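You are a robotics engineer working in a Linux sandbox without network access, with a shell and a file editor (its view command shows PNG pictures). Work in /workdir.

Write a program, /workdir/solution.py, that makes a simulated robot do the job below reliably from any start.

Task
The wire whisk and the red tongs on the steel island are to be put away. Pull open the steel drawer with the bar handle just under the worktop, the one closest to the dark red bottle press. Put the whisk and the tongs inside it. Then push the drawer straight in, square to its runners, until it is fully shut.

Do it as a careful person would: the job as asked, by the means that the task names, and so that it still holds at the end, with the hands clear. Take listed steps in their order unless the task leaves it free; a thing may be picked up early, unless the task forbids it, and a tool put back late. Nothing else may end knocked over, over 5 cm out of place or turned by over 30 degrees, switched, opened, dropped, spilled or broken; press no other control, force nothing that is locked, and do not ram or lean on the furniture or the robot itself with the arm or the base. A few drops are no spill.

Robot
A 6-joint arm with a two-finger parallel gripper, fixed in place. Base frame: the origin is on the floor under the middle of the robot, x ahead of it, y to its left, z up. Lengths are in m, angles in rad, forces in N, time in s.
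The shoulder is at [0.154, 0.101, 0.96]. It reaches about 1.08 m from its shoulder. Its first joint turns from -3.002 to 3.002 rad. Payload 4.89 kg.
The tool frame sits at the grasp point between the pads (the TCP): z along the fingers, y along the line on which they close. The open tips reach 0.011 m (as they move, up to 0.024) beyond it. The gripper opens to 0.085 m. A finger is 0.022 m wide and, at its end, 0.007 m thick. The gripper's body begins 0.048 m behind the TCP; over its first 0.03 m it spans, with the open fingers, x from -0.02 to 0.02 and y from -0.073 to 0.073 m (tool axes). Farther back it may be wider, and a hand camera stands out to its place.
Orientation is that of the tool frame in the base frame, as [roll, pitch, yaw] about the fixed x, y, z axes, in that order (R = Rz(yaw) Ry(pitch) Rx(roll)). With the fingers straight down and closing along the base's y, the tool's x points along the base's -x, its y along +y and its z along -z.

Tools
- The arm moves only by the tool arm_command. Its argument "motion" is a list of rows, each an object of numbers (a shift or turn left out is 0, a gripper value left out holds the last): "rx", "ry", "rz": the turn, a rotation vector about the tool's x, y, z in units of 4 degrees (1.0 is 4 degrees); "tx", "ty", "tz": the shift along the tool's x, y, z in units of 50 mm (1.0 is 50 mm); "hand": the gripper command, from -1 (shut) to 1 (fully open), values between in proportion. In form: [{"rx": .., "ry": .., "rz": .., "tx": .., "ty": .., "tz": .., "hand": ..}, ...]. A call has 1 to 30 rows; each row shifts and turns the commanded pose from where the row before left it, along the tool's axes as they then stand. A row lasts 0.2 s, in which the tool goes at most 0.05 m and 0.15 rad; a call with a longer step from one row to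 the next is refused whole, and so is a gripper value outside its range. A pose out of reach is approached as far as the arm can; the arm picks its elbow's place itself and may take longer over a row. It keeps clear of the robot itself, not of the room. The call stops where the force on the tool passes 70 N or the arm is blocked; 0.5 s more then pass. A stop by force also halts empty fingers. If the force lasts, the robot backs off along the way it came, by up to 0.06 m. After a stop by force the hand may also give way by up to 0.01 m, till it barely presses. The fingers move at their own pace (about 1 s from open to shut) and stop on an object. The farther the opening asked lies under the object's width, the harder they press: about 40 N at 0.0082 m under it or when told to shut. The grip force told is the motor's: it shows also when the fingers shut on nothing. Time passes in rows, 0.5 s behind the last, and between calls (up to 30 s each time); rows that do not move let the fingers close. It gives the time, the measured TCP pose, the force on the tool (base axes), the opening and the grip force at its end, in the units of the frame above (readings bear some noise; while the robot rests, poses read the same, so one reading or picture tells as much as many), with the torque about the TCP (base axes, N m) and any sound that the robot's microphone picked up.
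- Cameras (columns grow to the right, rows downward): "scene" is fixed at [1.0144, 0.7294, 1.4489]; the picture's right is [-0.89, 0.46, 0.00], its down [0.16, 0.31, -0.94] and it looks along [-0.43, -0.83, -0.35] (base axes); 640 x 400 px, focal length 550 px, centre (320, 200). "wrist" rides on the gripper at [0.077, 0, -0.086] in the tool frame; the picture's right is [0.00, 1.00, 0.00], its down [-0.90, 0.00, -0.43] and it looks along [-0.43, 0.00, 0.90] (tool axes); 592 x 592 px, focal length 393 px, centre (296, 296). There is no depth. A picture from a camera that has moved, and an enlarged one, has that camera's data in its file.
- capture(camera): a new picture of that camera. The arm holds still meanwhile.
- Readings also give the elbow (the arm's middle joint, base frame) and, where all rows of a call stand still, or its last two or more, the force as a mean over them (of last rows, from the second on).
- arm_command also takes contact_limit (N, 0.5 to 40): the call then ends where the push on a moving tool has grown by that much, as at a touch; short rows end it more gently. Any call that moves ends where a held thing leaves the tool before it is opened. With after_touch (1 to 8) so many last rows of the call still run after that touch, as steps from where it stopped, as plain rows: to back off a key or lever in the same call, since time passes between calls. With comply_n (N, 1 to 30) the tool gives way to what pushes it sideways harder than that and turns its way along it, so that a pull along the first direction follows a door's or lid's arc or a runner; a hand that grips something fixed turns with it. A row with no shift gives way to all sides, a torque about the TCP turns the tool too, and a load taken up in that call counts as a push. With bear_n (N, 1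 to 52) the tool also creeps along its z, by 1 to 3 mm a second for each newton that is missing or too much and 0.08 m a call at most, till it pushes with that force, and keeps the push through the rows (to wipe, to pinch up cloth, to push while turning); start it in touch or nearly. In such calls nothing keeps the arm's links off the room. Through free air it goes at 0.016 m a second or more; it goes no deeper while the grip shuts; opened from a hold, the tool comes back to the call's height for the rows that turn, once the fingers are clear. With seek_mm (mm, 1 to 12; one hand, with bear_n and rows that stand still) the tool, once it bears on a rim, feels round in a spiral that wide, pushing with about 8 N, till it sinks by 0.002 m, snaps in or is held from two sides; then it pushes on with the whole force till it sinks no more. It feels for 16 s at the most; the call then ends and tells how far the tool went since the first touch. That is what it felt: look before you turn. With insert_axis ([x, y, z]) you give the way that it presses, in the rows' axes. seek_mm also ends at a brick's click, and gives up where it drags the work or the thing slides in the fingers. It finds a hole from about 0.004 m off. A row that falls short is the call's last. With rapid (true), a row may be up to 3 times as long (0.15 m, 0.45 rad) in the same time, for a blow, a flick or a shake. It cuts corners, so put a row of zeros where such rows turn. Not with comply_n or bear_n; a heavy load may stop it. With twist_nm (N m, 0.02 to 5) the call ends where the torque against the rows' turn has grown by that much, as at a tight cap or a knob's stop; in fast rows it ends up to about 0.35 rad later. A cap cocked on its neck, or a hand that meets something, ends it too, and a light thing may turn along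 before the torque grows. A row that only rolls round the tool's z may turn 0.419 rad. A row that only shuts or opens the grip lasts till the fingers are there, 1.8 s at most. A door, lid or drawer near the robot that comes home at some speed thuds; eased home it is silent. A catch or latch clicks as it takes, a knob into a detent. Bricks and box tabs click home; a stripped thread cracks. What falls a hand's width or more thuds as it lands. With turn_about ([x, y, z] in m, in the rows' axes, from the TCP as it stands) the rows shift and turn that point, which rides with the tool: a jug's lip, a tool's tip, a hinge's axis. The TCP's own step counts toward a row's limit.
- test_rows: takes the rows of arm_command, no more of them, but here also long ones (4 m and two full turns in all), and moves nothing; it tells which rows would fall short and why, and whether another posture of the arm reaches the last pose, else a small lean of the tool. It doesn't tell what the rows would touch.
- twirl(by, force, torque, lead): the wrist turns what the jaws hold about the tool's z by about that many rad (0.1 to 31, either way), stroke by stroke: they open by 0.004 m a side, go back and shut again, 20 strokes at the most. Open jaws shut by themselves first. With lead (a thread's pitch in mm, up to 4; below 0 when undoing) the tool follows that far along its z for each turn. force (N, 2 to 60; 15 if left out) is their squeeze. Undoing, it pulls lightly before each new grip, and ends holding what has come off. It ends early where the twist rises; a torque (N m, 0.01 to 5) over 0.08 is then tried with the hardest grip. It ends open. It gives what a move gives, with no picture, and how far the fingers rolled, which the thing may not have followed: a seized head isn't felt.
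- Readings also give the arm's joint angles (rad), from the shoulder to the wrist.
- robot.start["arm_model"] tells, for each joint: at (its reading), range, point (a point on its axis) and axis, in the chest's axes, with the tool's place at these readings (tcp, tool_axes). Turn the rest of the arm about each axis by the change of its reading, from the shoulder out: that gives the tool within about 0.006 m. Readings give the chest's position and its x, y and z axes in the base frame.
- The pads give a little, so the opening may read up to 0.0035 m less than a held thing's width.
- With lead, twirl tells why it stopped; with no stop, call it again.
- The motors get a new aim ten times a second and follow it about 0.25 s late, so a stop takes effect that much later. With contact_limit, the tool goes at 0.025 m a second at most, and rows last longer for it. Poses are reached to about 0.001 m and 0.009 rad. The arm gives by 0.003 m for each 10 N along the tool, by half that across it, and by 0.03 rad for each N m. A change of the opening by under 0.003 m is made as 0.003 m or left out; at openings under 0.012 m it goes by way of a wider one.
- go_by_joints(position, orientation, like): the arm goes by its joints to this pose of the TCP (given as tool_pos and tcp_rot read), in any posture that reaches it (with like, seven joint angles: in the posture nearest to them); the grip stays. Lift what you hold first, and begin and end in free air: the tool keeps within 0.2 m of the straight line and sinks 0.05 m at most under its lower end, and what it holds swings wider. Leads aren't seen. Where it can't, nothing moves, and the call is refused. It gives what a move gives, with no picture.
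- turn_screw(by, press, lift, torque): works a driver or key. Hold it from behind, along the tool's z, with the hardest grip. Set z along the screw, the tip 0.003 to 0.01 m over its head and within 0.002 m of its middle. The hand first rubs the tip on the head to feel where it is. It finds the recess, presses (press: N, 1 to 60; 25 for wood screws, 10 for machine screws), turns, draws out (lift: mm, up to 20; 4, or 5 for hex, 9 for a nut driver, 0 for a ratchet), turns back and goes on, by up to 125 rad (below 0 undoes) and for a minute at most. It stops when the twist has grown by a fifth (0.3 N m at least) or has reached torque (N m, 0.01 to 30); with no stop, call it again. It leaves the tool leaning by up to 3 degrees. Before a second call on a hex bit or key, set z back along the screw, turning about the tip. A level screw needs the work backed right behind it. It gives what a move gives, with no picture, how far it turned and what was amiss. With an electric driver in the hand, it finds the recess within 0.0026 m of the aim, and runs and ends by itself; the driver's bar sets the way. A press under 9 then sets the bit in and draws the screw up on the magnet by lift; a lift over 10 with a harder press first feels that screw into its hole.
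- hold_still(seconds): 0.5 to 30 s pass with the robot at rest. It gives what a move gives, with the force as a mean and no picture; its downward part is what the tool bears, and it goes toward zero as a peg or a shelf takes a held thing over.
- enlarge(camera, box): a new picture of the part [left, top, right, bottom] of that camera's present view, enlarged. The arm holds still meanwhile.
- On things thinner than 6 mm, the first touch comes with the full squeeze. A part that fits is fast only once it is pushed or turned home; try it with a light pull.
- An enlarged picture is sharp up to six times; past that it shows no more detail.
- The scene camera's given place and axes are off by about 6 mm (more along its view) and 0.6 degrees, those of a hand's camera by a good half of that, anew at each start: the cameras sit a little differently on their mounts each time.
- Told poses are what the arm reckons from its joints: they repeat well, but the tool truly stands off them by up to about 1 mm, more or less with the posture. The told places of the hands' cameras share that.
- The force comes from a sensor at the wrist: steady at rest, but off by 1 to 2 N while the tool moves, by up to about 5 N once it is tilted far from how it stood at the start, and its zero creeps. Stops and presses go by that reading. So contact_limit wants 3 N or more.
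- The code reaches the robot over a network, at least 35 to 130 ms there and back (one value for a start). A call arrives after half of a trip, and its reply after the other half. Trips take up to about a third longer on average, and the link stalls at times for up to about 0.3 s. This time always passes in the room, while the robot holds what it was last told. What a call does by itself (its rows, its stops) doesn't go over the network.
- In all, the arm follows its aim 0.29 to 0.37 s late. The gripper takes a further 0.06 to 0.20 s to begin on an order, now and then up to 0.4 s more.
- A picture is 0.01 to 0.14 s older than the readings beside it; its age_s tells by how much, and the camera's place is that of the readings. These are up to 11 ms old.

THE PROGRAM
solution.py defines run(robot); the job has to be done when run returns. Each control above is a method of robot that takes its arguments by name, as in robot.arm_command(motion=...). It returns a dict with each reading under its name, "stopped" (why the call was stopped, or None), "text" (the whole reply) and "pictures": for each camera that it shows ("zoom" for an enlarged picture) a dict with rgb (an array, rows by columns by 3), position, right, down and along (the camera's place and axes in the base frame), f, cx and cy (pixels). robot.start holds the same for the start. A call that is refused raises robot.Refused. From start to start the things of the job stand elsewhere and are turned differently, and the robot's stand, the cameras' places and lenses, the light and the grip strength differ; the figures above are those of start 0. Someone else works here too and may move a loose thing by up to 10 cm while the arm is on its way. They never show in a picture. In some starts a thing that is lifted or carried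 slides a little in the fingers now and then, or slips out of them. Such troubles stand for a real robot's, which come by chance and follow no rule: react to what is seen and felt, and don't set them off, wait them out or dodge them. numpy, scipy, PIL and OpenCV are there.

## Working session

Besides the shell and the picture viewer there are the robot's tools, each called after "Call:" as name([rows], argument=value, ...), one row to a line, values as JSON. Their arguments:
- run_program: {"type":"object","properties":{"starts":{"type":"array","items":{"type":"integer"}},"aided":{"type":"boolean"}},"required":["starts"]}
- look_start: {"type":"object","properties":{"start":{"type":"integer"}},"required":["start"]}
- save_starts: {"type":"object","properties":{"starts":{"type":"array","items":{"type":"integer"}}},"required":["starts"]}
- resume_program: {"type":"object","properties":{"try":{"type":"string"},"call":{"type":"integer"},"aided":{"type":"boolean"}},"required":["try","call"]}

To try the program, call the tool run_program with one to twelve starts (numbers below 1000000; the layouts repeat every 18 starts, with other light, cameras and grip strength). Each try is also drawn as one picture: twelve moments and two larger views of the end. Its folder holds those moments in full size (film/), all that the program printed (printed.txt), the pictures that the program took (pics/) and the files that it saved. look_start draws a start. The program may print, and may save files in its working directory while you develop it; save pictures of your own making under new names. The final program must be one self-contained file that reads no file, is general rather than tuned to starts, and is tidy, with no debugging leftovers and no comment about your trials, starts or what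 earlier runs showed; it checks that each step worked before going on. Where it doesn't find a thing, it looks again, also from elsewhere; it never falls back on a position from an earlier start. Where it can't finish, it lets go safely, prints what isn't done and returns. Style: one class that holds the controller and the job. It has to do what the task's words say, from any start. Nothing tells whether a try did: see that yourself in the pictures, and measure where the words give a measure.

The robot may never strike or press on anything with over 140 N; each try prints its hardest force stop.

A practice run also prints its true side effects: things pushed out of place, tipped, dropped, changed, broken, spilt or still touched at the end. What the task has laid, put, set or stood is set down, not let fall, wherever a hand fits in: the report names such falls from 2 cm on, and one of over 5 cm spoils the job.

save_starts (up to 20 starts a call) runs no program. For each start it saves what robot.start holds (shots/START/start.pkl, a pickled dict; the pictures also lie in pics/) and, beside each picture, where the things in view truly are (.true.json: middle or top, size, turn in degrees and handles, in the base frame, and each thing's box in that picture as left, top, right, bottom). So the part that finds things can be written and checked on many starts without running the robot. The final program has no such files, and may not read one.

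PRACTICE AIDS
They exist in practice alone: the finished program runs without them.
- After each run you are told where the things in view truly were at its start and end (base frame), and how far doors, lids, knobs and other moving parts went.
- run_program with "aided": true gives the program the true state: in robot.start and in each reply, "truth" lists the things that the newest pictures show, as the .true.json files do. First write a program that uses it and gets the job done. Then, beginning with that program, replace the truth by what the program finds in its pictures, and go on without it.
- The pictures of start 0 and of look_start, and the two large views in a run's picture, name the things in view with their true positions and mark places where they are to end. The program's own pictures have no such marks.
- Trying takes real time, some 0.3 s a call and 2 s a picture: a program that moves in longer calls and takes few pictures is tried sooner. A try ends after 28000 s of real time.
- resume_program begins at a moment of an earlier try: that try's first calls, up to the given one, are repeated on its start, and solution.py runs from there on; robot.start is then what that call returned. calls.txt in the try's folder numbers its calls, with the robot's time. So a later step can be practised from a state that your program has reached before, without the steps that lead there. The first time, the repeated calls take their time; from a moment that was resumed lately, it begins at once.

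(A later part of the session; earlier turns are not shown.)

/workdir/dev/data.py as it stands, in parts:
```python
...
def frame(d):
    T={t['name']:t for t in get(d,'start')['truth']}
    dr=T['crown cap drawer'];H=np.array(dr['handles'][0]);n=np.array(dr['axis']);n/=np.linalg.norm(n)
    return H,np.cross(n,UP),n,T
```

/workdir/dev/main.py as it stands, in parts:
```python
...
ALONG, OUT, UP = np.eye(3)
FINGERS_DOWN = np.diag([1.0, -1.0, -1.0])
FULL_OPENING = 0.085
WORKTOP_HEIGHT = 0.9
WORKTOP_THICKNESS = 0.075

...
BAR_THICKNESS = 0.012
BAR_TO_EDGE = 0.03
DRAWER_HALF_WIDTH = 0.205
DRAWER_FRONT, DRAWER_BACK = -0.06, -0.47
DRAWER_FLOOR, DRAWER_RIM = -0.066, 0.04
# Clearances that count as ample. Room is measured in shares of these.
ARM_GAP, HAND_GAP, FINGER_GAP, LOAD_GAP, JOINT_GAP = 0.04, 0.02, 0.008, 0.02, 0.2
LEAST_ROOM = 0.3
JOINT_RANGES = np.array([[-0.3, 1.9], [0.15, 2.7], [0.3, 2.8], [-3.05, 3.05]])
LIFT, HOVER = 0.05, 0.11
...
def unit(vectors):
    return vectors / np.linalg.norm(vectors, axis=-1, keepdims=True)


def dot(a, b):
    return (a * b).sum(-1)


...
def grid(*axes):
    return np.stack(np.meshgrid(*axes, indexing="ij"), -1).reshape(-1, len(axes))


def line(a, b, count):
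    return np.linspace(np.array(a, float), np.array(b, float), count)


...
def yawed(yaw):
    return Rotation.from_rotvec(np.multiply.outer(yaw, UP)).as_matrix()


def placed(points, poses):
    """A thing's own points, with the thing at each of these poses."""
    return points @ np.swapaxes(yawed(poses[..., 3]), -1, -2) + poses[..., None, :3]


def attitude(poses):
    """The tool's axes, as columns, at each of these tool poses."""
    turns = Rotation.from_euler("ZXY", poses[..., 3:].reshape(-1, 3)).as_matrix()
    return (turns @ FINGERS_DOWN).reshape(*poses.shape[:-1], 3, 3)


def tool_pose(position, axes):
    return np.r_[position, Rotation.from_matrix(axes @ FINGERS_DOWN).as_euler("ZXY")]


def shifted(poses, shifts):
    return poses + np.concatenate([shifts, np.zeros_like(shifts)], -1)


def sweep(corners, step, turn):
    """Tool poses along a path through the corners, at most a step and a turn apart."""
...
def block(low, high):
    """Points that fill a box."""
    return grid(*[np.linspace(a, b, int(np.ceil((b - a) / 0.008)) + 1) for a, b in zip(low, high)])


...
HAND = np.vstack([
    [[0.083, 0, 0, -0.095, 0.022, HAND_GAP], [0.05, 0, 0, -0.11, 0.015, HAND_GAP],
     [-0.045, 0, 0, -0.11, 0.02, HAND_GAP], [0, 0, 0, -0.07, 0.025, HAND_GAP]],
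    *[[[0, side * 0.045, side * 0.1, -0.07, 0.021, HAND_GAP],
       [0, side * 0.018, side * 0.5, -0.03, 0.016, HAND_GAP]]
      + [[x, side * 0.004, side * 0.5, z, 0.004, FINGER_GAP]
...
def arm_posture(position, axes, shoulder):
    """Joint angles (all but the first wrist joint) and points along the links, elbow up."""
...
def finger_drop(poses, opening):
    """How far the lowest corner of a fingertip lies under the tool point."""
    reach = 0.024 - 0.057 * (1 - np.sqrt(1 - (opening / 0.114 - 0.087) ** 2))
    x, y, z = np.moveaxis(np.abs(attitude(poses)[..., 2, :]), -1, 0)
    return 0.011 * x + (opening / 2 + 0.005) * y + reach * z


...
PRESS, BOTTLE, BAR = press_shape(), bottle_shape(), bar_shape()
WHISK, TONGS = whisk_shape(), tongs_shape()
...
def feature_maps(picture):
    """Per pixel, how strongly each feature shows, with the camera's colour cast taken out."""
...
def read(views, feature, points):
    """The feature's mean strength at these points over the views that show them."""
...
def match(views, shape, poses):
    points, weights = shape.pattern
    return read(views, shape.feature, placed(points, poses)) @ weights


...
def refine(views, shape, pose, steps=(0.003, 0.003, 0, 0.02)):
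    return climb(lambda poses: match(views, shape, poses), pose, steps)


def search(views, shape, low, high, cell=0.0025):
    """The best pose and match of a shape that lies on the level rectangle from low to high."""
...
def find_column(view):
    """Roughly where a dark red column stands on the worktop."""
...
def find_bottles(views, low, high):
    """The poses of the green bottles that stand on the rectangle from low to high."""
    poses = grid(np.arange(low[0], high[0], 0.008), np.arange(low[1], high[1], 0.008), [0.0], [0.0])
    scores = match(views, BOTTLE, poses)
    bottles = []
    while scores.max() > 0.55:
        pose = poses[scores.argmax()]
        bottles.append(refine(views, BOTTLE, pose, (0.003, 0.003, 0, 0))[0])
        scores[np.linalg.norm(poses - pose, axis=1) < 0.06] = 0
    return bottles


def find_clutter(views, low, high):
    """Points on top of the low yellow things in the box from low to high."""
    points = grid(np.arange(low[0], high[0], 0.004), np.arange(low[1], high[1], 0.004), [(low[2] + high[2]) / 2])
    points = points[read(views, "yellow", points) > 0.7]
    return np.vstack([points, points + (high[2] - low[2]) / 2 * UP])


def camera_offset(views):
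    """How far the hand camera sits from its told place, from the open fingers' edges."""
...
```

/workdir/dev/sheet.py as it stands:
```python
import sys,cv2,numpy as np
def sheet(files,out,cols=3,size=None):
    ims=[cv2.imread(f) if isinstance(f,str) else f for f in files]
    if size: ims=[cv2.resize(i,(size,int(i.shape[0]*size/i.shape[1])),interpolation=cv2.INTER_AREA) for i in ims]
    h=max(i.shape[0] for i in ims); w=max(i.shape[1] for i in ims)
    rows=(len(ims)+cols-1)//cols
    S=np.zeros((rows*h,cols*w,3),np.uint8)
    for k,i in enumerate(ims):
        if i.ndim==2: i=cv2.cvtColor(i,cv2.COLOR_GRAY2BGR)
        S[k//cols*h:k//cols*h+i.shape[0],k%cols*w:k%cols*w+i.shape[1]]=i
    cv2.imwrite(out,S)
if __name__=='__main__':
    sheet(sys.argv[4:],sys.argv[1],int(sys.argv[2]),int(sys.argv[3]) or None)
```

View /workdir/pics/s1.png

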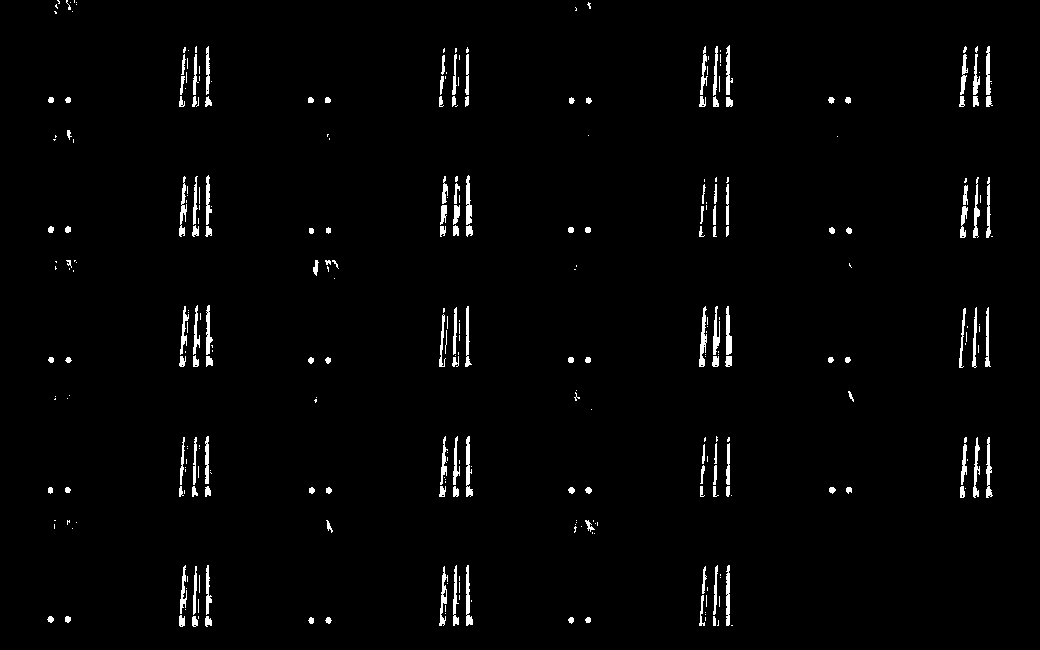

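```bash
cd /workdir && python3 - <<'EOF'
s=open('dev/main.py').read()
s=s.replace('''        bottles.append(refine(views, BOTTLE, pose, (0.003, 0.003, 0, 0))[0])
        scores[np.linalg.norm(poses - pose, axis=1) < 0.06] = 0
''','''        scores[np.linalg.norm(poses - pose, axis=1) < 0.06] = 0
        pose, _ = refine(views, BOTTLE, pose, (0.003, 0.003, 0, 0))
        if all(np.linalg.norm(pose - other) > 0.055 for other in bottles):
            bottles.append(pose)
''')
s=s.replace("ARM_GAP, HAND_GAP, FINGER_GAP, LOAD_GAP, JOINT_GAP = 0.04,","ARM_GAP, HAND_GAP, FINGER_GAP, LOAD_GAP, JOINT_GAP = 0.03,")
s=s.replace("FULL_OPENING = 0.085\n","FULL_OPENING = 0.085\nARM_RADIUS = 0.05\n")
s+='''

# ---------------------------------------------------------------- the controller and the job

class PutAway:
    """Opens the drawer, lays the whisk and the tongs in it and shuts it."""

    def __init__(self, robot):
        self.robot = robot
        self.state = robot.start
        self.random = np.random.default_rng(0)
        self.frame = np.array([0.0, 0.0, WORKTOP_HEIGHT, 0.0])
        self.camera_offset = np.zeros(3)
        self.edge = np.inf
        self.bar = None
        self.shut_grip = self.open_grip = None
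        self.obstacles = {}
        self.lies_at = {}
        self.load = None
        self.to_do = ["open the drawer", "put the whisk in the drawer",
                      "put the tongs in the drawer", "shut the drawer"]

    # ------------------------------------------------------------ readings

    def local(self, point):
        return (np.array(point) - self.frame[:3]) @ yawed(self.frame[3])

    @property
    def shoulder(self):
        first_joint = self.robot.start["arm_model"]["point"][0]
        return self.local(np.add(self.robot.start["chest position"], first_joint))

    def pose_in(self, reply):
        axes = yawed(-self.frame[3]) @ Rotation.from_euler("xyz", reply["tcp_rot"]).as_matrix()
        return self.unwound(tool_pose(self.local(reply["tool_pos"]), axes))

    @property
    def pose(self):
        return self.pose_in(self.state)

    @property
    def opening(self):
        return self.state["gripper_width"]

    def unwound(self, poses):
        """The same tool poses with yaws that change evenly with the last joint."""
        flat = poses.reshape(-1, 6).copy()
        joints, _ = arm_posture(flat[:, :3], attitude(flat), self.shoulder)
        flat[:, 3] += 2 * np.pi * np.round((np.pi + joints[:, 0] - joints[:, 4] - flat[:, 3]) / (2 * np.pi))
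        return flat.reshape(poses.shape)

    def view(self, reply, camera="wrist"):
        """A reply's picture with its camera's place, and a mask of what the fingers leave free."""
        picture = reply["pictures"][camera]
        view = SimpleNamespace(
            maps=feature_maps(picture["rgb"]), seen=np.ones(picture["rgb"].shape[:2], np.float32),
            eye=self.local(picture["position"]), f=picture["f"], tool=self.pose_in(reply),
            axes=np.array([picture["right"], picture["down"], picture["along"]]) @ yawed(self.frame[3]),
            centre=np.array([picture["cx"], picture["cy"]]) - 0.5)
        if camera == "wrist":
            view.eye += attitude(view.tool) @ self.camera_offset
            middle, gap = int(view.centre[0]), max(int(4 * view.f * self.opening) - 8, 0)
            view.seen[335:] = 0
            view.seen[335:530, middle - gap:middle + gap] = 1
        return view

    # ------------------------------------------------------------ planning

    def scene(self, without=()):
        clouds = [cloud for name, cloud in self.obstacles.items() if name not in without]
        return cKDTree(np.vstack(clouds + [[[0.0, 0.0, -10.0]]]))

    def ground(self, points):
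        """The height of what lies under these points: the worktop, else the drawer's floor."""
        low = -0.3 if self.bar is None else self.bar[2] + DRAWER_FLOOR
        return np.where((points[..., 1] < self.edge) & (points[..., 2] > -WORKTOP_THICKNESS / 2), 0.0, low)

    def room(self, poses, scene, opening, landing=False):
        """At each tool pose, the tightest clearance as a share of an ample one.

        When landing, the fingertips and the load may touch what lies under them.
        """
        flat = poses.reshape(-1, 6)
        axes = attitude(flat)
        joints, links = arm_posture(flat[:, :3], axes, self.shoulder)
        body = HAND if self.load is None else np.vstack([HAND, self.load.balls])
        opening = np.broadcast_to(opening, poses.shape[:-1]).reshape(-1, 1, 1)
        offsets = body[:, [0, 1, 3]] + opening * np.outer(body[:, 2], OUT)
        centres = np.concatenate([links, flat[:, None, :3] + offsets @ np.swapaxes(axes, 1, 2)], 1)
        radii, gaps = np.vstack([np.tile([ARM_RADIUS, ARM_GAP], (links.shape[1], 1)), body[:, 4:]]).T
        heights = centres[..., 2] - self.ground(centres)
        if landing:
            heights[:, gaps < HAND_GAP] = np.inf
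        distances = scene.query(centres, distance_upper_bound=0.11)[0]
        shares = (np.minimum(distances, heights) - radii) / gaps
        limits = np.minimum(joints[:, 1:] - JOINT_RANGES[:, 0], JOINT_RANGES[:, 1] - joints[:, 1:]) / JOINT_GAP
        wound = np.abs(np.pi + joints[:, 0] - flat[:, 3]) > np.pi + 0.3
        room = np.minimum(shares.min(1), limits.min(1)) - wound
        return np.minimum(room, 1.5).reshape(poses.shape[:-1])

    def drop_risk(self, poses):
        """How far the load would fall from each pose, with a penalty where nothing would catch it."""
        if self.load is None:
            return np.zeros(poses.shape[:-1])
        middle = poses[..., :3] + attitude(poses) @ self.load.middle
        outside = np.maximum(np.abs(middle[..., 0] - self.bar[0]) - DRAWER_HALF_WIDTH + 0.08,
                             middle[..., 1] - self.bar[1] - DRAWER_FRONT + 0.08)
        void = np.maximum(np.minimum(outside, middle[..., 1] - self.edge + 0.05), 0)
        return np.maximum(middle[..., 2] - 0.08, 0) + 10 * void

    def route(self, goal):
        """Corners of a clear path to the goal: straight, or bent by a cross-entropy search."""
        scene, ends = self.scene(), np.array([self.pose, goal])
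        wanted = min(1.0, self.room(ends, scene, self.opening).min())

        def is_clear(corners, least):
            poses = sweep(corners, 0.015, 0.06)
            return (self.room(poses, scene, self.opening).min() >= least
                    and self.drop_risk(poses).max() < self.drop_risk(ends).max() + 0.25)

        def cost(paths):
            poses = np.concatenate([line(paths[:, i], paths[:, i + 1], 9)[1:] for i in range(paths.shape[1] - 1)])
            lack = np.maximum(wanted - self.room(poses, scene, self.opening), 0)
            legs = np.linalg.norm(np.diff(paths, axis=1) * [1, 1, 1, 0.15, 0.15, 0.15], axis=2)
            return (legs.sum(1) + (legs**2).sum(1) + 2 * lack.max(0) + 4 * lack.mean(0)
                    + 3 * self.drop_risk(poses).mean(0))

        if is_clear(ends, wanted - 0.1):
            return ends
        for attempt in range(8):
            mean = line(*ends, 4 if attempt < 2 else 5)
            spread = np.zeros_like(mean)
            spread[1:-1] = np.array([0.08, 0.08, 0.05, 0.5, 0.12, 0.12]) * (1 + attempt / 4)
            mean[1:-1, 2] = np.maximum(mean[1:-1, 2], ends[:, 2].max()) + 0.06 * (attempt % 4)
            best = mean
            for _ in range(12):
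                paths = np.concatenate([[best], self.random.normal(mean, spread, (150, *mean.shape))])
                elite = paths[np.argsort(cost(paths))[:15]]
                best, mean, spread = elite[0], elite.mean(0), 0.3 * spread + 0.7 * elite.std(0)
            if is_clear(best, min(wanted - 0.1, 0.6 if attempt < 4 else LEAST_ROOM)):
                return best
        raise RuntimeError("there is no clear way for the arm")

    def choose_grasp(self, thing):
        """A tool pose round the thing, the opening for it and how the thing will sit in the hand."""
        pose = self.lies_at[thing.name]
        at, flip, roll, pitch, gap = grid(thing.holds, [0, np.pi], np.radians(np.arange(-20, 21, 5)),
                                          np.radians(np.arange(-35, 36, 7)), [0.005, 0.008, 0.012]).T
        opening = np.minimum(thing.width(at) + 2 * gap, FULL_OPENING)
        poses = np.c_[placed(np.outer(at, ALONG), pose), pose[3] + flip, roll, pitch]
        height = 0.002 + np.maximum(finger_drop(poses, opening), finger_drop(poses, 0.02))
        fingers = attitude(poses)[..., 2]
        poses[:, :3] += (0.013 * UP + fingers * ((height - 0.013) / fingers[:, 2])[:, None])
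        poses = self.unwound(poses)
        cost = (8 * np.abs(at - thing.best_hold) + 1.5 * np.abs(roll) + 0.5 * np.abs(pitch) - 30 * gap
                + 0.05 * np.abs(poses[:, 3] - self.pose[3]))
        scene, room = self.scene(), np.full(len(poses), np.inf)
        for rise in (0.0, HOVER, 0.02, LIFT):
            live = room > LEAST_ROOM
            room[live] = np.minimum(room[live], self.room(
                shifted(poses[live], rise * UP), scene,
                FULL_OPENING if rise == HOVER else opening[live], landing=True))
        best = np.argmin(np.where(room > LEAST_ROOM, cost - 2 * np.minimum(room, 1.2), np.inf))
        if room[best] <= LEAST_ROOM:
            raise RuntimeError(f"there is no room to grasp the {thing.name}")
        grasp = poses[best]
        to_hand = attitude(np.r_[grasp[:4], 0, grasp[5]])
        centres = (placed(thing.carried[:, :3], pose) - placed(np.array([at[best], 0, 0.013]), pose)) @ to_hand
        centres[:, 2] += (0.013 - height[best]) / fingers[best, 2]
        balls = np.c_[centres[:, :2], np.zeros(len(centres)), centres[:, 2], thing.carried[:, 3],
                      np.full(len(centres), LOAD_GAP)]
        load = SimpleNamespace(thing=thing, balls=balls, middle=centres.mean(0), pitch=grasp[5],
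                               opening=opening[best], flip=flip[best], at=at[best], width=None)
        return grasp, load

    def choose_place(self, deep):
        """Tool poses above a free place in the drawer and on it, with the load lying across."""
        load = self.load
        side, y, yaw, roll = grid([-0.02, 0, 0.02], np.arange(self.edge - 0.04, self.bar[1] - 0.08, 0.006),
                                  np.radians([-8, 0, 8, 172, 180, 188]), np.radians(np.arange(-35, 36, 7))).T
        poses = np.c_[self.bar[0] + side, y, np.zeros_like(y), yaw, roll, np.full_like(y, load.pitch)]
        poses[:, :2] -= (attitude(poses) @ load.middle)[:, :2]
        poses[:, 2] = self.bar[2] + DRAWER_FLOOR + 0.002 + finger_drop(poses, load.width)
        poses = self.unwound(poses)
        back = -attitude(poses * [1, 1, 1, 1, 1, 0])[..., 2]
        back *= ((LIFT + 0.03 - poses[:, 2]) / back[:, 2])[:, None]
        cost = (load.thing.roll_cost * np.abs(roll) + 3 * np.abs(side) + 0.5 * np.abs(np.sin(yaw))
                + (12 if deep else 1) * y + 0.08 * np.abs(poses[:, 3] - self.pose[3]))
        scene, room = self.scene(), np.full(len(poses), np.inf)
        for share in (0.0, 0.5, 1.0, 0.1, 0.2, 0.3, 0.4, 0.6, 0.7, 0.85):
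            live = room > LEAST_ROOM
            room[live] = np.minimum(room[live], self.room(
                shifted(poses[live], share * back[live]), scene, load.opening, landing=True))
        best = np.argmin(np.where(room > LEAST_ROOM, cost - 2 * np.minimum(room, 1.0), np.inf))
        if room[best] <= LEAST_ROOM:
            raise RuntimeError(f"there is no free place in the drawer for the {load.thing.name}")
        return shifted(poses[best], back[best]), poses[best]

    # ------------------------------------------------------------ motion

    def follow(self, corners, step=0.04, **options):
        """Moves through the corners and tells whether the arm was stopped on the way."""
        poses = sweep([self.pose, *corners], step, 3 * step if step > 0.02 else 0.06)
        axes = attitude(poses)
        shifts = np.einsum("nij,ni->nj", axes[:-1], np.diff(poses[:, :3], axis=0)) / 0.05
        turns = Rotation.from_matrix(np.swapaxes(axes[:-1], 1, 2) @ axes[1:]).as_rotvec() / np.radians(4)
        rows = [dict(zip(("tx", "ty", "tz", "rx", "ry", "rz"), row)) for row in np.c_[shifts, turns].tolist()]
        for first in range(0, len(rows), 30):
            self.state = self.robot.arm_command(motion=rows[first:first + 30], **options)
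            if self.state["stopped"]:
                return True
        return False

    def nudge(self, shift, step=0.04, **options):
        return self.follow([shifted(self.pose, shift)], step, **options)

    def is_at(self, pose, within=0.01):
        miss = self.pose - pose
        return np.linalg.norm(miss[:3]) < within and np.linalg.norm(miss[3:]) < 5 * within

    def go(self, goal):
        """Goes to a pose in free air by a clear path."""
        goal = self.unwound(goal)
        for _ in range(3):
            before = self.pose
            stopped = self.follow(self.route(goal)[1:], 0.04 if self.load is None else 0.03)
            self.check_load()
            if self.is_at(goal):
                return
            if stopped and self.state["stopped"]:
                self.nudge(0.03 * unit(before[:3] - self.pose[:3] + 0.01 * UP))
        raise RuntimeError("the arm did not get to where it was sent")

    def grip(self, opening):
        hand = float(np.clip(2 * opening / FULL_OPENING - 1, -1, 1))
        self.state = self.robot.arm_command(motion=[{"hand": hand}])
        return self.opening

    def check_load(self):
        if self.load is not None and self.opening < min(0.6 * self.load.width, self.load.thing.squeezed[0]):
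            name, self.load = self.load.thing.name, None
            raise RuntimeError(f"the {name} slipped from the fingers")

    def look(self, eye, target, right):
        """Puts the hand camera at the eye, aimed at the target, and gives its reply."""
        along = unit(np.subtract(target, eye))
        right = unit(right - along * dot(right, along))
        start = self.view(self.robot.start)
        to_camera = attitude(start.tool).T @ start.axes.T
        axes = np.c_[right, np.cross(along, right), along] @ to_camera.T
        self.go(tool_pose(eye - axes @ attitude(start.tool).T @ (start.eye - start.tool[:3]), axes))
        if self.opening < FULL_OPENING - 0.003:
            self.grip(FULL_OPENING)
        return self.robot.capture(camera="wrist")

    def look_at_worktop(self, x):
        return self.look(np.array([x, 0.225, 0.39]), (x, -0.075, 0.0), ALONG)

    # ------------------------------------------------------------ finding things

    def find_press(self):
        """Finds the press, takes its frame and maps what stands round it."""
        self.nudge(max(0.35 - self.pose[2], 0.0) * UP)
        foot = find_column(self.view(self.robot.start, "scene"))
        others = [self.shoulder * [1, 1, 0] + 0.72 * yawed(bearing)[:, 0] for bearing in (0, 0.7, -0.7, 1.4, -1.4)]
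        for foot in [foot] + others:
            ahead = unit((foot - self.shoulder) * [1, 1, 0])
            first = self.look(foot - 0.38 * ahead + 0.48 * UP, foot, np.cross(UP, ahead))
            plate, quality = search([self.view(first)], PRESS, foot - [0.35, 0.35, 0], foot + [0.35, 0.35, 0])
            if quality > 0.5:
                break
        else:
            raise RuntimeError("the bottle press was not found")
        if dot(yawed(plate[3])[:, 1], self.shoulder - plate[:3]) < 0:
            plate[3] += np.pi
        self.take_frame(plate)
        self.obstacles["press"] = PRESS.solid
        replies = [first, self.look_at_worktop(-0.05), self.look_at_worktop(0.17)]
        self.camera_offset = camera_offset([self.view(reply) for reply in replies])
        self.take_frame(refine([self.view(reply) for reply in replies], PRESS, np.zeros(4),
                               (0.003, 0.003, 0.003, 0.02))[0])
        views = [self.view(reply) for reply in replies]
        self.obstacles["unsurveyed"] = block((-0.6, -0.26, 0.0), (0.6, -0.26, 0.2))
        self.map_worktop(views)
        return views

    def take_frame(self, pose):
        self.frame = np.r_[placed(pose[:3], self.frame)[0], self.frame[3] + pose[3]]

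    def map_worktop(self, views):
        low, high = (-0.45, -0.25, 0.0), (0.55, 0.16, 0.025)
        bottles = [placed(BOTTLE.solid, pose) for pose in find_bottles(views, low, high)]
        self.obstacles["worktop"] = np.vstack(bottles + [find_clutter(views, low, high)])

    def find_bar(self, views):
        """Finds the bar of the drawer under the worktop near the press."""
        self.edge = 0.25
        poses = grid(np.arange(-0.35, 0.35, 0.006), np.arange(0.15, 0.25, 0.02),
                     np.arange(-0.25, -0.05, 0.005), [0.0])
        for x in (0.15, 0.0, 0.3):
            front = self.view(self.look(np.array([x, 0.555, 0.12]), (x - 0.03, 0.195, -0.16), ALONG))
            bar = poses[match([front], BAR, poses).argmax()]
            sight = bar + np.outer(np.arange(-0.08, 0.08, 0.003), np.r_[unit(bar[:3] - front.eye), 0])
            bar = sight[match([front, *views], BAR, sight).argmax()]
            bar, quality = refine([front, *views], BAR, bar, (0.002, 0.002, 0.002, 0))
            if quality > 0.5:
                self.edge = bar[1] - BAR_TO_EDGE
                self.obstacles["edge"] = block((-0.45, self.edge, -WORKTOP_THICKNESS), (0.7, self.edge, 0.0))
                self.note_drawer(bar[:3])
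                return
        raise RuntimeError("the drawer's bar was not found")

    def note_drawer(self, bar):
        self.bar = bar
        self.obstacles["drawer"] = BAR.solid + bar

    def note(self, thing, pose):
        if pose is None:
            self.lies_at.pop(thing.name, None)
            self.obstacles.pop(thing.name, None)
        else:
            self.lies_at[thing.name] = pose
            self.obstacles[thing.name] = placed(thing.solid, pose)

    def survey_worktop(self, things, places=(0.17, -0.05)):
        views = [self.view(self.look_at_worktop(x)) for x in places]
        for thing in things:
            pose, quality = search(views, thing, (-0.4, -0.25, 0.0), (0.5, self.edge + 0.07, 0.0))
            self.note(thing, pose if quality > thing.least_match else None)

    def survey_drawer(self, things):
        """Looks into the open drawer, maps its contents and gives the things that lie in it."""
        x, floor = self.bar[0], self.bar[2] + DRAWER_FLOOR
        views = [self.view(self.look(np.array([x + side, self.edge + out, 0.2]),
                                     (x, self.edge + 0.04, floor), ALONG))
                 for side, out in ((0.04, 0.2), (-0.04, 0.3))]
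        low = (x - DRAWER_HALF_WIDTH, self.bar[1] + DRAWER_BACK, floor)
        high = (x + DRAWER_HALF_WIDTH, self.bar[1] + DRAWER_FRONT, floor + 0.006)
        self.obstacles["contents"] = find_clutter(views, low, high)
        inside = []
        for thing in things:
            pose, quality = search(views, thing, low, high)
            if quality > thing.least_match:
                self.note(thing, pose)
                inside.append(thing)
        return inside

    # ------------------------------------------------------------ the drawer

    def take_bar(self):
        """Grips the bar from above and in front; tells whether it is in the fingers."""
        grasp = self.unwound(np.r_[self.bar, np.pi, np.radians(42), 0.0])
        fingers = attitude(grasp)[:, 2]
        self.go(shifted(grasp, -0.13 * fingers))
        self.grip(0.036)
        self.follow([shifted(grasp, -0.05 * fingers)])
        blocked = self.follow([shifted(grasp, -0.002 * fingers)], 0.02, contact_limit=8)
        if (not blocked or self.is_at(grasp)) and abs(self.grip(0.0) - BAR_THICKNESS) < 0.004:
            return True
        self.leave_bar()
        return False

    def leave_bar(self):
        self.grip(0.036)
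        self.nudge(-0.13 * attitude(self.pose)[:, 2])

    def open_drawer(self, views):
        for _ in range(3):
            self.find_bar(views)
            if self.take_bar():
                break
        else:
            raise RuntimeError("the drawer's bar could not be gripped")
        self.shut_grip = self.pose
        self.nudge(0.36 * OUT, 0.02, comply_n=8, contact_limit=15)
        self.open_grip = self.pose
        travel = self.open_grip[:3] - self.shut_grip[:3]
        held = abs(self.opening - BAR_THICKNESS) < 0.004
        self.note_drawer(self.bar + travel)
        self.leave_bar()
        if not held or travel[1] < 0.25:
            raise RuntimeError("the drawer did not come out")

    def shut_drawer(self):
        if not self.take_bar():
            raise RuntimeError("the drawer's bar could not be gripped")
        travel = self.shut_grip[:3] - self.open_grip[:3]
        inward, start = unit(travel), self.pose
        left = dot(self.shut_grip[:3] - start[:3], inward)
        if not self.nudge((left - 0.008) * inward, 0.02, comply_n=8, contact_limit=20):
            self.nudge(0.02 * inward, 0.001, contact_limit=10)
        gap = dot(self.shut_grip[:3] - self.pose[:3], inward)
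        self.note_drawer(self.bar + self.pose[:3] - start[:3])
        self.leave_bar()
        if gap > 0.003:
            raise RuntimeError(f"the drawer stopped {gap:.3f} m short of shut")

    # ------------------------------------------------------------ the things

    def pick(self, thing):
        grasp, load = self.choose_grasp(thing)
        self.go(shifted(grasp, HOVER * UP))
        self.grip(FULL_OPENING)
        known = self.lies_at[thing.name]
        pose, quality = refine([self.view(self.robot.capture(camera="wrist"))], thing, known)
        self.grip(load.opening)
        self.follow([shifted(grasp, LIFT * UP)])
        self.follow([grasp], 0.02, contact_limit=5)
        load.width = self.grip(0.0)
        self.note(thing, None)
        self.load = load
        self.nudge(LIFT * UP, 0.02)
        self.check_load()

    def put_down(self, deep):
        load = self.load
        above, place = self.choose_place(deep)
        self.go(above)
        back = above[:3] - place[:3]
        self.follow([shifted(place, 0.55 * back)], 0.03)
        self.check_load()
        self.follow([shifted(place, -0.012 * unit(back))], 0.02, contact_limit=6)
        self.check_load()
        self.nudge((0.001 + max(finger_drop(place, load.opening) - finger_drop(place, load.width), 0)) * UP)
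        self.load = None
        self.grip(load.opening)
        self.follow([above], 0.03)

    def run(self):
        views = self.find_press()
        self.open_drawer(views)
        self.survey_drawer([])
        for thing in (WHISK, TONGS):
            self.survey_worktop((WHISK, TONGS)[thing is TONGS:])
            self.pick(thing)
            self.put_down(thing is WHISK)
            self.survey_drawer((WHISK, TONGS))
        self.shut_drawer()


def run(robot):
    PutAway(robot).run()
'''
s=s.replace("FINGER_GAP, LOAD_GAP, JOINT_GAP = 0.03, 0.02, 0.008, 0.02, 0.2","FINGER_GAP, LOAD_GAP, JOINT_GAP = 0.03, 0.02, 0.008, 0.018, 0.2")
open('dev/main.py','w').write(s)
EOF
cat > dev/debug.py <<'EOF'


# ---- development logging
import pickle as _pk, time as _tm
np.set_printoptions(precision=3, suppress=True, linewidth=200)
_LOG = []
_ME = []
def _log(*a):
    _LOG.append(" ".join(str(x) for x in a))
def _short(x):
    if isinstance(x, SimpleNamespace): return getattr(x, "name", None) or ("load at %.3f open %.3f" % (x.at, x.opening) if hasattr(x, "balls") else getattr(x, "feature", "view"))
    if isinstance(x, dict): return "reply"
    if isinstance(x, (list, tuple)): return "(" + ", ".join(_short(y) for y in x) + ")"
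    if isinstance(x, (float, np.floating)): return "%.4f" % x
    if isinstance(x, np.ndarray) and x.size > 40: return "array"
    return str(x).replace("\n", "")
def _wrap(name):
    f = getattr(PutAway, name)
    def g(self, *a, **k):
        t = _tm.process_time()
        try:
            r = f(self, *a, **k)
        except RuntimeError as e:
            _log(name, "RAISED", e); raise
        st = self.state
        if name == "follow":
            if k or st["stopped"] or not self.is_at(a[0][-1]):
                _log(" %.0f follow" % st["time"], k, "goal", a[0][-1], "at", self.pose, "w", self.opening, "F", st["force"], (st["stopped"] or "")[:70], st.get("heard", ""))
        elif name == "route":
            if len(r) > 2: _log("  route", _short(r), "room %.2f" % self.room(sweep(r, 0.015, 0.06), self.scene(), self.opening).min(), "cpu %.1f" % (_tm.process_time() - t))
        elif name == "grip":
            if a[0] == 0: _log("  grip", r, st["grasp_force"])
        else:
            _log("%.0f" % st["time"], name, _short(a), "->", _short(r), "cpu %.1f" % (_tm.process_time() - t))
        return r
    setattr(PutAway, name, g)
for _n in [n for n in vars(PutAway) if n.startswith(("choose", "find", "survey", "pick", "put", "take_bar", "open_", "shut_", "stow", "follow", "route", "grip", "confirm", "let_go", "locate", "recover"))]:
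    if callable(getattr(PutAway, _n)): _wrap(_n)
def _wrapf(name):
    f = globals()[name]
    def g(views, shape, *a, **k):
        _DEPTH.append(1); r = f(views, shape, *a, **k); _DEPTH.pop()
        if not _DEPTH and shape is not BOTTLE: _log("   ", name, _short(shape), len(views), r[0], "%.2f" % r[1])
        return r
    globals()[name] = g
_DEPTH = []
_wrapf("search"); _wrapf("refine")
class _Spy:
    def __init__(self, robot): self.r = robot; self.start = robot.start; self.Refused = robot.Refused; self.n = 0
    def __getattr__(self, k): return getattr(self.r, k)
    def arm_command(self, **k):
        r = self.r.arm_command(**k)
        if len(k["motion"]) == 1 and "hand" in k["motion"][0] and _ME[0].open_grip is not None and _EXTRA and r["gripper_width"] < 0.08: self.capture(camera="wrist")
        return r
    def capture(self, camera):
        r = self.r.capture(camera=camera); self.n += 1; me = _ME[0]
        _pk.dump(dict(reply=r, frame=me.frame, offset=me.camera_offset, state=me.state, lies=dict(me.lies_at), bar=me.bar, edge=me.edge, load=None if me.load is None else {k: v for k, v in vars(me.load).items() if k != "thing"}), open("cap%02d.pkl" % self.n, "wb"))
        _log("   cap", self.n)
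        return r
_EXTRA = False
def run(robot):
    me = PutAway(_Spy(robot)); _ME[:] = [me]
    try:
        me.run()
    finally:
        _log("frame", me.frame)
        open("log.txt", "w").write("\n".join(_LOG) + "\n")
EOF
cat dev/main.py dev/debug.py > solution.py; sed -i 's/^_EXTRA = False/_EXTRA = True/' solution.py; python3 -c "import solution"
```

```text
(no output)
```

Call:
run_program(starts=[2], aided=true)

```text
start 2: the program crashed; ended at 5 s after 3 calls; force stops 0; side effects: none; picture: runs/009_start2/film.png
truly, at the start (base frame, m): crown cap drawer middle [0.55, -0.648, 0.736], slid to 0.0 (shut 0.0, open 0.32); whisk middle [0.59, -0.652, 0.927], turned 81.0 degrees; tongs middle [0.496, -0.675, 0.915], turned 90.0 degrees; capper lever middle [0.4, -0.745, 1.298], turned to 100.0 degrees (shut 100.0, open -4.0); glass juice bottle middle [0.22, -0.68, 1.01], turned -180.0 degrees
truly, at the end (base frame, m): crown cap drawer middle [0.55, -0.648, 0.736], slid to 0.0 (shut 0.0, open 0.32); whisk middle [0.59, -0.652, 0.927], turned 81.0 degrees; tongs middle [0.496, -0.675, 0.915], turned 90.0 degrees; capper lever middle [0.4, -0.745, 1.298], turned to 100.0 degrees (shut 100.0, open -4.0); glass juice bottle middle [0.22, -0.68, 1.01], turned -180.0 degrees; glass juice bottle middle [0.12, -0.68, 1.01], turned -180.0 degrees; crown cap middle [0.22, -0.57, 0.902], turned 90.0 degrees; crown cap middle [0.15, -0.57, 0.902], turned 90.0 degrees
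truly, parts that move: crown cap drawer slides from 0 (shut) to 320 (open) mm: 0 at the start, 0 to 0 on the way, 0 at the end; capper lever turns from 100 (shut) to -4 (open) degrees: 100 at the start, 100 to 100 on the way, 100 at the end
Traceback (most recent call last):
  File "solution.py", line 920, in run
    me.run()
    ~~~~~~^^
  File "solution.py", line 844, in run
    views = self.find_press()
  File "solution.py", line 878, in g
    r = f(self, *a, **k)
  File "solution.py", line 683, in find_press
    plate, quality = search([self.view(first)], PRESS, foot - [0.35, 0.35, 0], foot + [0.35, 0.35, 0])
                             ~~~~~~~~~^^^^^^^
  File "solution.py", line 471, in view
    eye=self.local(picture["position"]), f=picture["f"], tool=self.pose_in(reply),
                                                              ~~~~~~~~~~~~^^^^^^^
  File "solution.py", line 448, in pose_in
    axes = yawed(-self.frame[3]) @ Rotation.from_euler("xyz", reply["tcp_rot"]).as_matrix()
                                                              ~~~~~^^^^^^^^^^^
KeyError: 'tcp_rot'
```

```bash
cd /workdir && python3 - <<'EOF'
s=open('dev/main.py').read()
s=s.replace('''        return self.robot.capture(camera="wrist")

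''','''        return self.snap()

''')
s=s.replace('''    def view(self, reply, camera="wrist"):''','''    def snap(self):
        """The latest readings with a new picture of the hand camera."""
        return {**self.state, "pictures": self.robot.capture(camera="wrist")["pictures"]}

    def view(self, reply, camera="wrist"):''')
s=s.replace('refine([self.view(self.robot.capture(camera="wrist"))]','refine([self.view(self.snap())]')
s=s.replace('max(int(4 * view.f * self.opening) - 8, 0)','max(int(4 * view.f * reply["gripper_width"]) - 8, 0)')
open('dev/main.py','w').write(s)
EOF
wc -l dev/main.py; cat dev/main.py dev/debug.py > solution.py; sed -i 's/^_EXTRA = False/_EXTRA = True/' solution.py; python3 -c "import solution"
```

```text
860 dev/main.py
```

Call:
run_program(starts=[2], aided=true)

```text
start 2: the program ran to its end; ended at 228 s after 87 calls; force stops 0; side effects: none; picture: runs/010_start2/film.png
truly, at the start (base frame, m): crown cap drawer middle [0.55, -0.648, 0.736], slid to 0.0 (shut 0.0, open 0.32); whisk middle [0.59, -0.652, 0.927], turned 81.0 degrees; tongs middle [0.496, -0.675, 0.915], turned 90.0 degrees; capper lever middle [0.4, -0.745, 1.298], turned to 100.0 degrees (shut 100.0, open -4.0); glass juice bottle middle [0.22, -0.68, 1.01], turned -180.0 degrees
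truly, at the end (base frame, m): crown cap drawer middle [0.55, -0.648, 0.736], slid to 0.0 (shut 0.0, open 0.32); whisk middle [0.565, -0.783, 0.726], turned -2.0 degrees; tongs middle [0.546, -0.703, 0.714], turned -1.0 degrees; sugar cane length middle [0.685, -0.659, 0.912], turned -176.0 degrees; sugar cane length middle [0.735, -0.66, 0.912], turned -178.0 degrees; sugar cane length middle [0.785, -0.66, 0.912], turned -180.0 degrees
truly, parts that move: crown cap drawer slides from 0 (shut) to 320 (open) mm: 0 at the start, 0 to 320 on the way, 0 at the end; capper lever turns from 100 (shut) to -4 (open) degrees: 100 at the start, 100 to 100 on the way, 100 at the end
```

```bash
cd /workdir && cat runs/010_start2/log.txt
```

```text
   cap 1
    search maroon 1 [ 0.404 -0.663  0.     3.149] 0.86
   cap 2
   cap 3
    refine maroon 3 [-0.003  0.     0.     0.004] 0.87
9 find_press () -> (view, view, view) cpu 2.1
   cap 4
    refine steel 4 [ 0.153  0.19  -0.137  0.   ] 0.80
14 find_bar ((view, view, view)) -> None cpu 1.4
 25 follow {'contact_limit': 8} goal [ 0.153  0.191 -0.135  3.142  0.733  0.   ] at [ 0.153  0.191 -0.135  3.146  0.732 -0.003] w 0.0357 F [1.7, 0.3, 1.1]  
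  grip 0.0115 23.0
26 take_bar () -> True cpu 0.0
 40 follow {'comply_n': 8, 'contact_limit': 15} goal [ 0.153  0.551 -0.135  3.144  0.733  0.   ] at [ 0.156  0.511 -0.135  3.138  0.737  0.   ] w 0.0115 F [2.8, -3.8, 2.7] stopped in row 18: the force on the tool changed by as much as was ask 
   cap 5
44 open_drawer ((view, view, view)) -> None cpu 1.5
   cap 6
   cap 7
51 survey_drawer (()) -> () cpu 0.3
   cap 8
   cap 9
    search whisk 2 [ 0.189 -0.018  0.     1.419] 0.50
    search tongs 2 [ 0.109 -0.145  0.     1.563] 0.92
56 survey_worktop ((whisk, tongs)) -> None cpu 1.5
56 choose_grasp (whisk) -> ([ 0.186 -0.044  0.029  4.56  -0.087 -0.489], load at -0.035 open 0.044) cpu 5.0
  route [[-0.046  0.13   0.324  1.57  -0.002  0.215] [ 0.025  0.083  0.273  2.47  -0.013 -0.023] [ 0.104  0.028  0.215  3.436 -0.053 -0.267] [ 0.186 -0.044  0.139  4.56  -0.087 -0.489]] room 1.14 cpu 29.3
   cap 10
    refine whisk 1 [ 0.189 -0.004  0.     1.41 ] 0.40
   cap 11
 100 follow {'contact_limit': 5} goal [ 0.186 -0.044  0.029  4.56  -0.087 -0.489] at [ 0.186 -0.044  0.029  4.563 -0.088 -0.487] w 0.0443 F [1.6, -0.1, 0.9]  
   cap 12
  grip 0.0204 23.0
103 pick (whisk) -> None cpu 34.5
103 choose_place (True) -> ([ 0.115  0.348  0.08   3.142  0.489 -0.489], [ 0.115  0.215 -0.17   3.142  0.489 -0.489]) cpu 5.9
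 122 follow {'contact_limit': 6} goal [ 0.115  0.21  -0.181  3.142  0.489 -0.489] at [ 0.115  0.215 -0.171  3.131  0.49  -0.485] w 0.0204 F [2.0, -1.3, 2.4] stopped in row 9: the force on the tool changed by as much as was aske 
   cap 13
128 put_down (True) -> None cpu 5.9
   cap 14
   cap 15
    search whisk 2 [ 0.144  0.21  -0.203  6.31 ] 0.50
    search tongs 2 [-0.049  0.04  -0.203  0.   ] 0.00
135 survey_drawer ((whisk, tongs)) -> (whisk) cpu 1.0
   cap 16
   cap 17
    search tongs 2 [ 0.109 -0.145  0.     1.563] 0.91
141 survey_worktop ((tongs)) -> None cpu 0.9
141 choose_grasp (tongs) -> ([ 0.115 -0.028  0.031  1.563  0.262  0.367], load at 0.110 open 0.070) cpu 10.2
   cap 18
    refine tongs 1 [ 0.108 -0.146  0.     1.543] 0.74
   cap 19
 163 follow {'contact_limit': 5} goal [ 0.115 -0.028  0.031  1.563  0.262  0.367] at [ 0.115 -0.027  0.031  1.562  0.261  0.368] w 0.0699 F [1.2, -0.4, 1.0]  
   cap 20
  grip 0.0128 22.4
167 pick (tongs) -> None cpu 10.3
167 choose_place (False) -> ([ 0.131  0.367  0.08   0.    -0.367  0.367], [ 0.131  0.27  -0.172  0.    -0.367  0.367]) cpu 2.4
 183 follow {'contact_limit': 6} goal [ 0.131  0.266 -0.183  0.    -0.367  0.367] at [ 0.131  0.27  -0.171  0.006 -0.371  0.368] w 0.0128 F [1.1, -1.3, 0.7] stopped in row 9: the force on the tool changed by as much as was aske 
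   cap 21
189 put_down (False) -> None cpu 2.5
   cap 22
   cap 23
    search whisk 2 [ 0.184  0.184 -0.203  2.831] 0.35
    search tongs 2 [ 0.019  0.264 -0.203  6.248] 0.91
196 survey_drawer ((whisk, tongs)) -> (tongs) cpu 1.0
   cap 24
 206 follow {'contact_limit': 8} goal [ 0.156  0.512 -0.135  3.142  0.733  0.   ] at [ 0.156  0.512 -0.135  3.141  0.735  0.   ] w 0.0357 F [2.0, 0.5, 0.9]  
   cap 25
  grip 0.0115 22.4
208 take_bar () -> True cpu 0.1
 221 follow {'comply_n': 8, 'contact_limit': 20} goal [ 0.153  0.199 -0.133  3.139  0.739  0.003] at [ 0.153  0.201 -0.133  3.14   0.737  0.003] w 0.0115 F [-0.3, 4.4, 6.7]  
 225 follow {'contact_limit': 10} goal [ 0.153  0.181 -0.133  3.14   0.737  0.003] at [ 0.153  0.193 -0.133  3.141  0.735  0.003] w 0.0115 F [2.1, 1.1, -0.6] stopped in row 13: the force on the tool changed by as much as was ask 
   cap 26
228 shut_drawer () -> None cpu 0.1
frame [ 0.4   -0.663  0.9    6.294]
```

```bash
cd /workdir && cat > dev/caps.py <<'EOF'
import sys,pickle,cv2
sys.path.insert(0,'/workdir/dev')
from sheet import sheet
d=sys.argv[1]; ims=[]
for n in sys.argv[4:]:
    im=pickle.load(open(f'/workdir/runs/{d}/cap{int(n):02d}.pkl','rb'))['reply']['pictures']['wrist']['rgb'][...,::-1].copy()
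    cv2.putText(im,n,(8,30),0,1,(0,255,255),2); ims.append(im)
sheet(ims,'/workdir/pics/s1.png',int(sys.argv[2]),int(sys.argv[3]))
EOF
python3 dev/caps.py 010_start2 4 400 10 11 12 13 14 15 18 19 20 21 22 23
```

```text
(no output)
```

View /workdir/pics/s1.png

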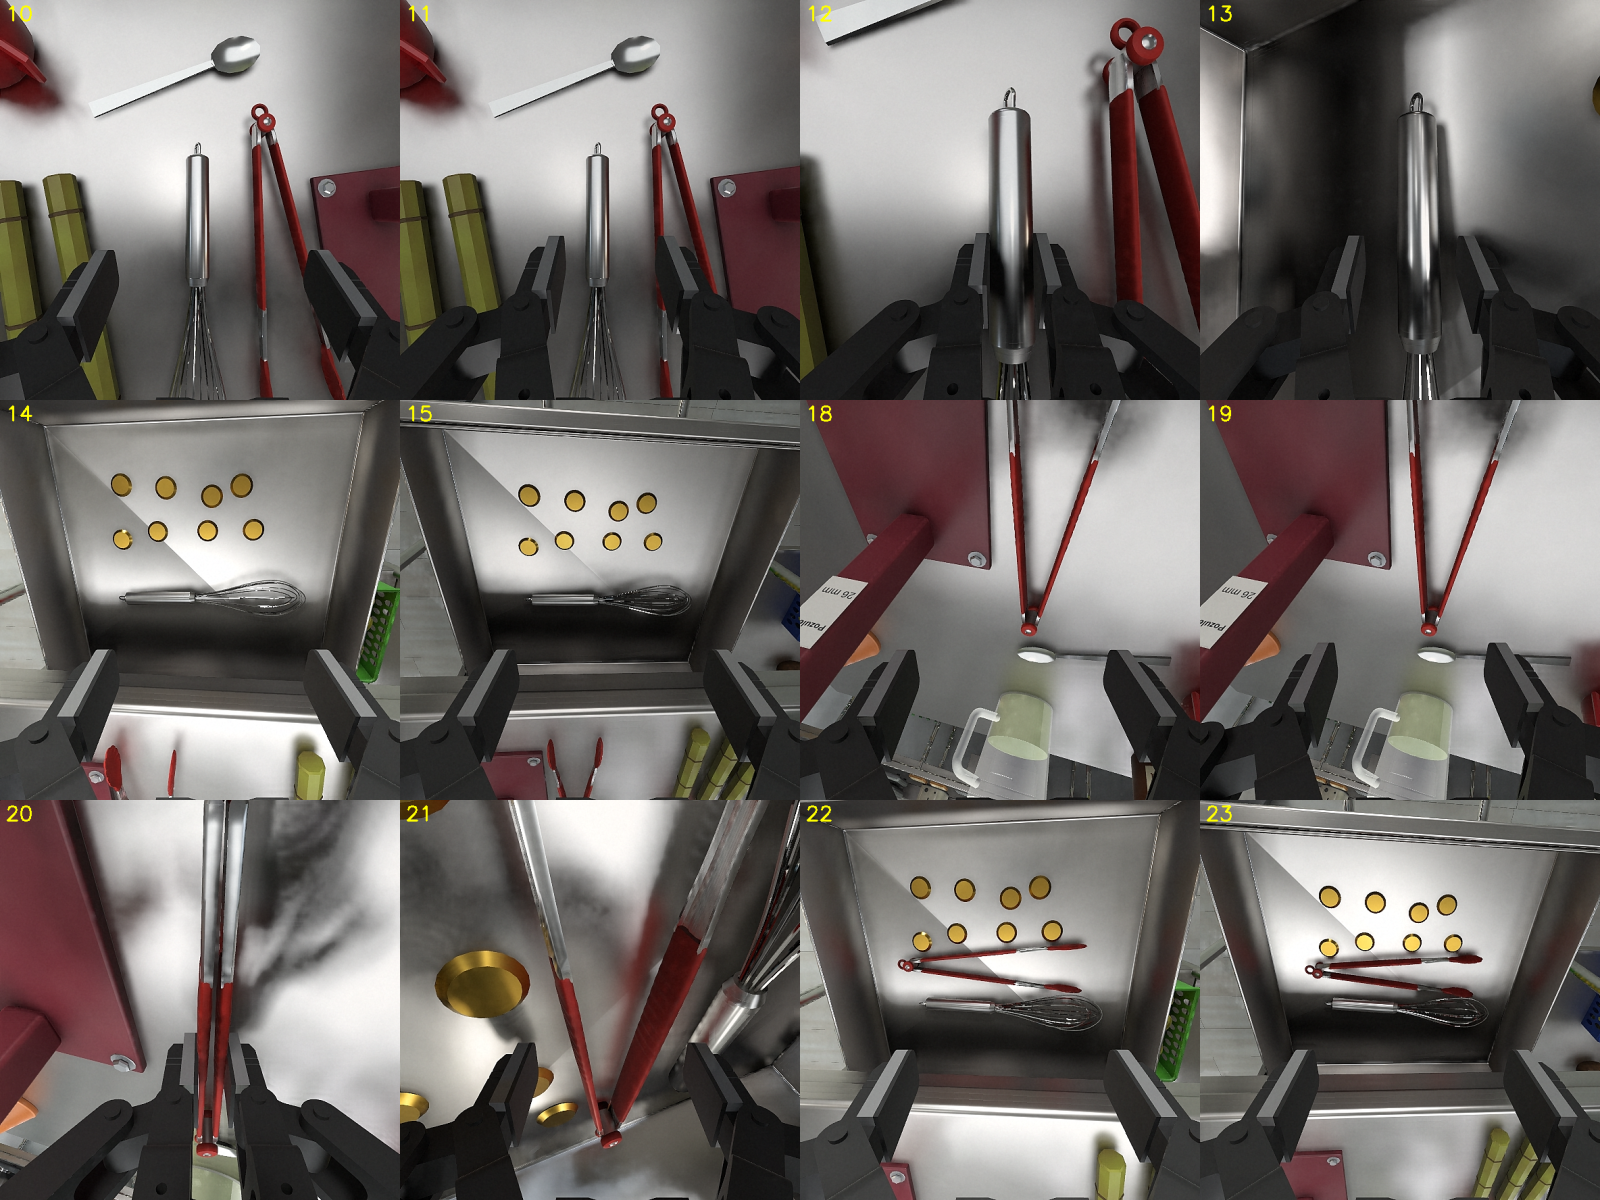

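```bash
cd /workdir/dev && cat > t7.py <<'EOF'
from main import *
import time
P=np.vstack([PRESS.solid,placed(BOTTLE.solid,np.array([-.18,-.015,0,0])),placed(BOTTLE.solid,np.array([-.28,-.015,0,0])),BAR.solid+[.15,.515,-.135],placed(WHISK.solid,np.array([.19,-.01,0,1.4])),placed(TONGS.solid,np.array([.1,-.14,0,1.5])),block((-0.6, -0.26, 0.0), (0.6, -0.26, 0.2)),block((-0.45,.165,-.075),(0.7,.165,0))])
print(len(P))
r=np.random.default_rng(0);Q=r.normal([0.1,0,0.2],[0.1,0.1,0.1],(200000,3))
def thin(P,c): return P[np.unique(np.round(P/c),axis=0,return_index=True)[1]]
for name,PP in(('all',P),('thin',thin(P,0.005))):
 for kw in({},dict(balanced_tree=False,compact_nodes=False),dict(balanced_tree=False),dict(balanced_tree=False,leafsize=64)):
  t=time.time();T=cKDTree(PP,**kw);tb=time.time()-t
  o=[]
  for b,e in((0.11,0),(0.11,0.1),(0.05,0),(0.02,0)):
    t=time.time();T.query(Q,distance_upper_bound=b,eps=e);o.append(round(time.time()-t,2))
  print(name,len(PP),kw,round(tb,2),o)
t=time.time();G=np.ones((217,184,150),bool);G[100,100,50]=0;ndimage.distance_transform_edt(G);print(time.time()-t)
EOF
python3 t7.py
```

```text
42954
all 42954 {} 0.01 [3.66, 3.16, 1.27, 0.29]
all 42954 {'balanced_tree': False, 'compact_nodes': False} 0.0 [0.46, 0.31, 0.16, 0.07]
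all 42954 {'balanced_tree': False} 0.01 [3.24, 2.91, 1.23, 0.31]
all 42954 {'balanced_tree': False, 'leafsize': 64} 0.01 [2.25, 2.0, 0.91, 0.28]
thin 21365 {} 0.0 [0.82, 0.69, 0.29, 0.12]
thin 21365 {'balanced_tree': False, 'compact_nodes': False} 0.0 [0.45, 0.33, 0.16, 0.07]
thin 21365 {'balanced_tree': False} 0.0 [1.29, 1.06, 0.47, 0.15]
thin 21365 {'balanced_tree': False, 'leafsize': 64} 0.0 [0.99, 0.85, 0.41, 0.16]
0.39556074142456055
```

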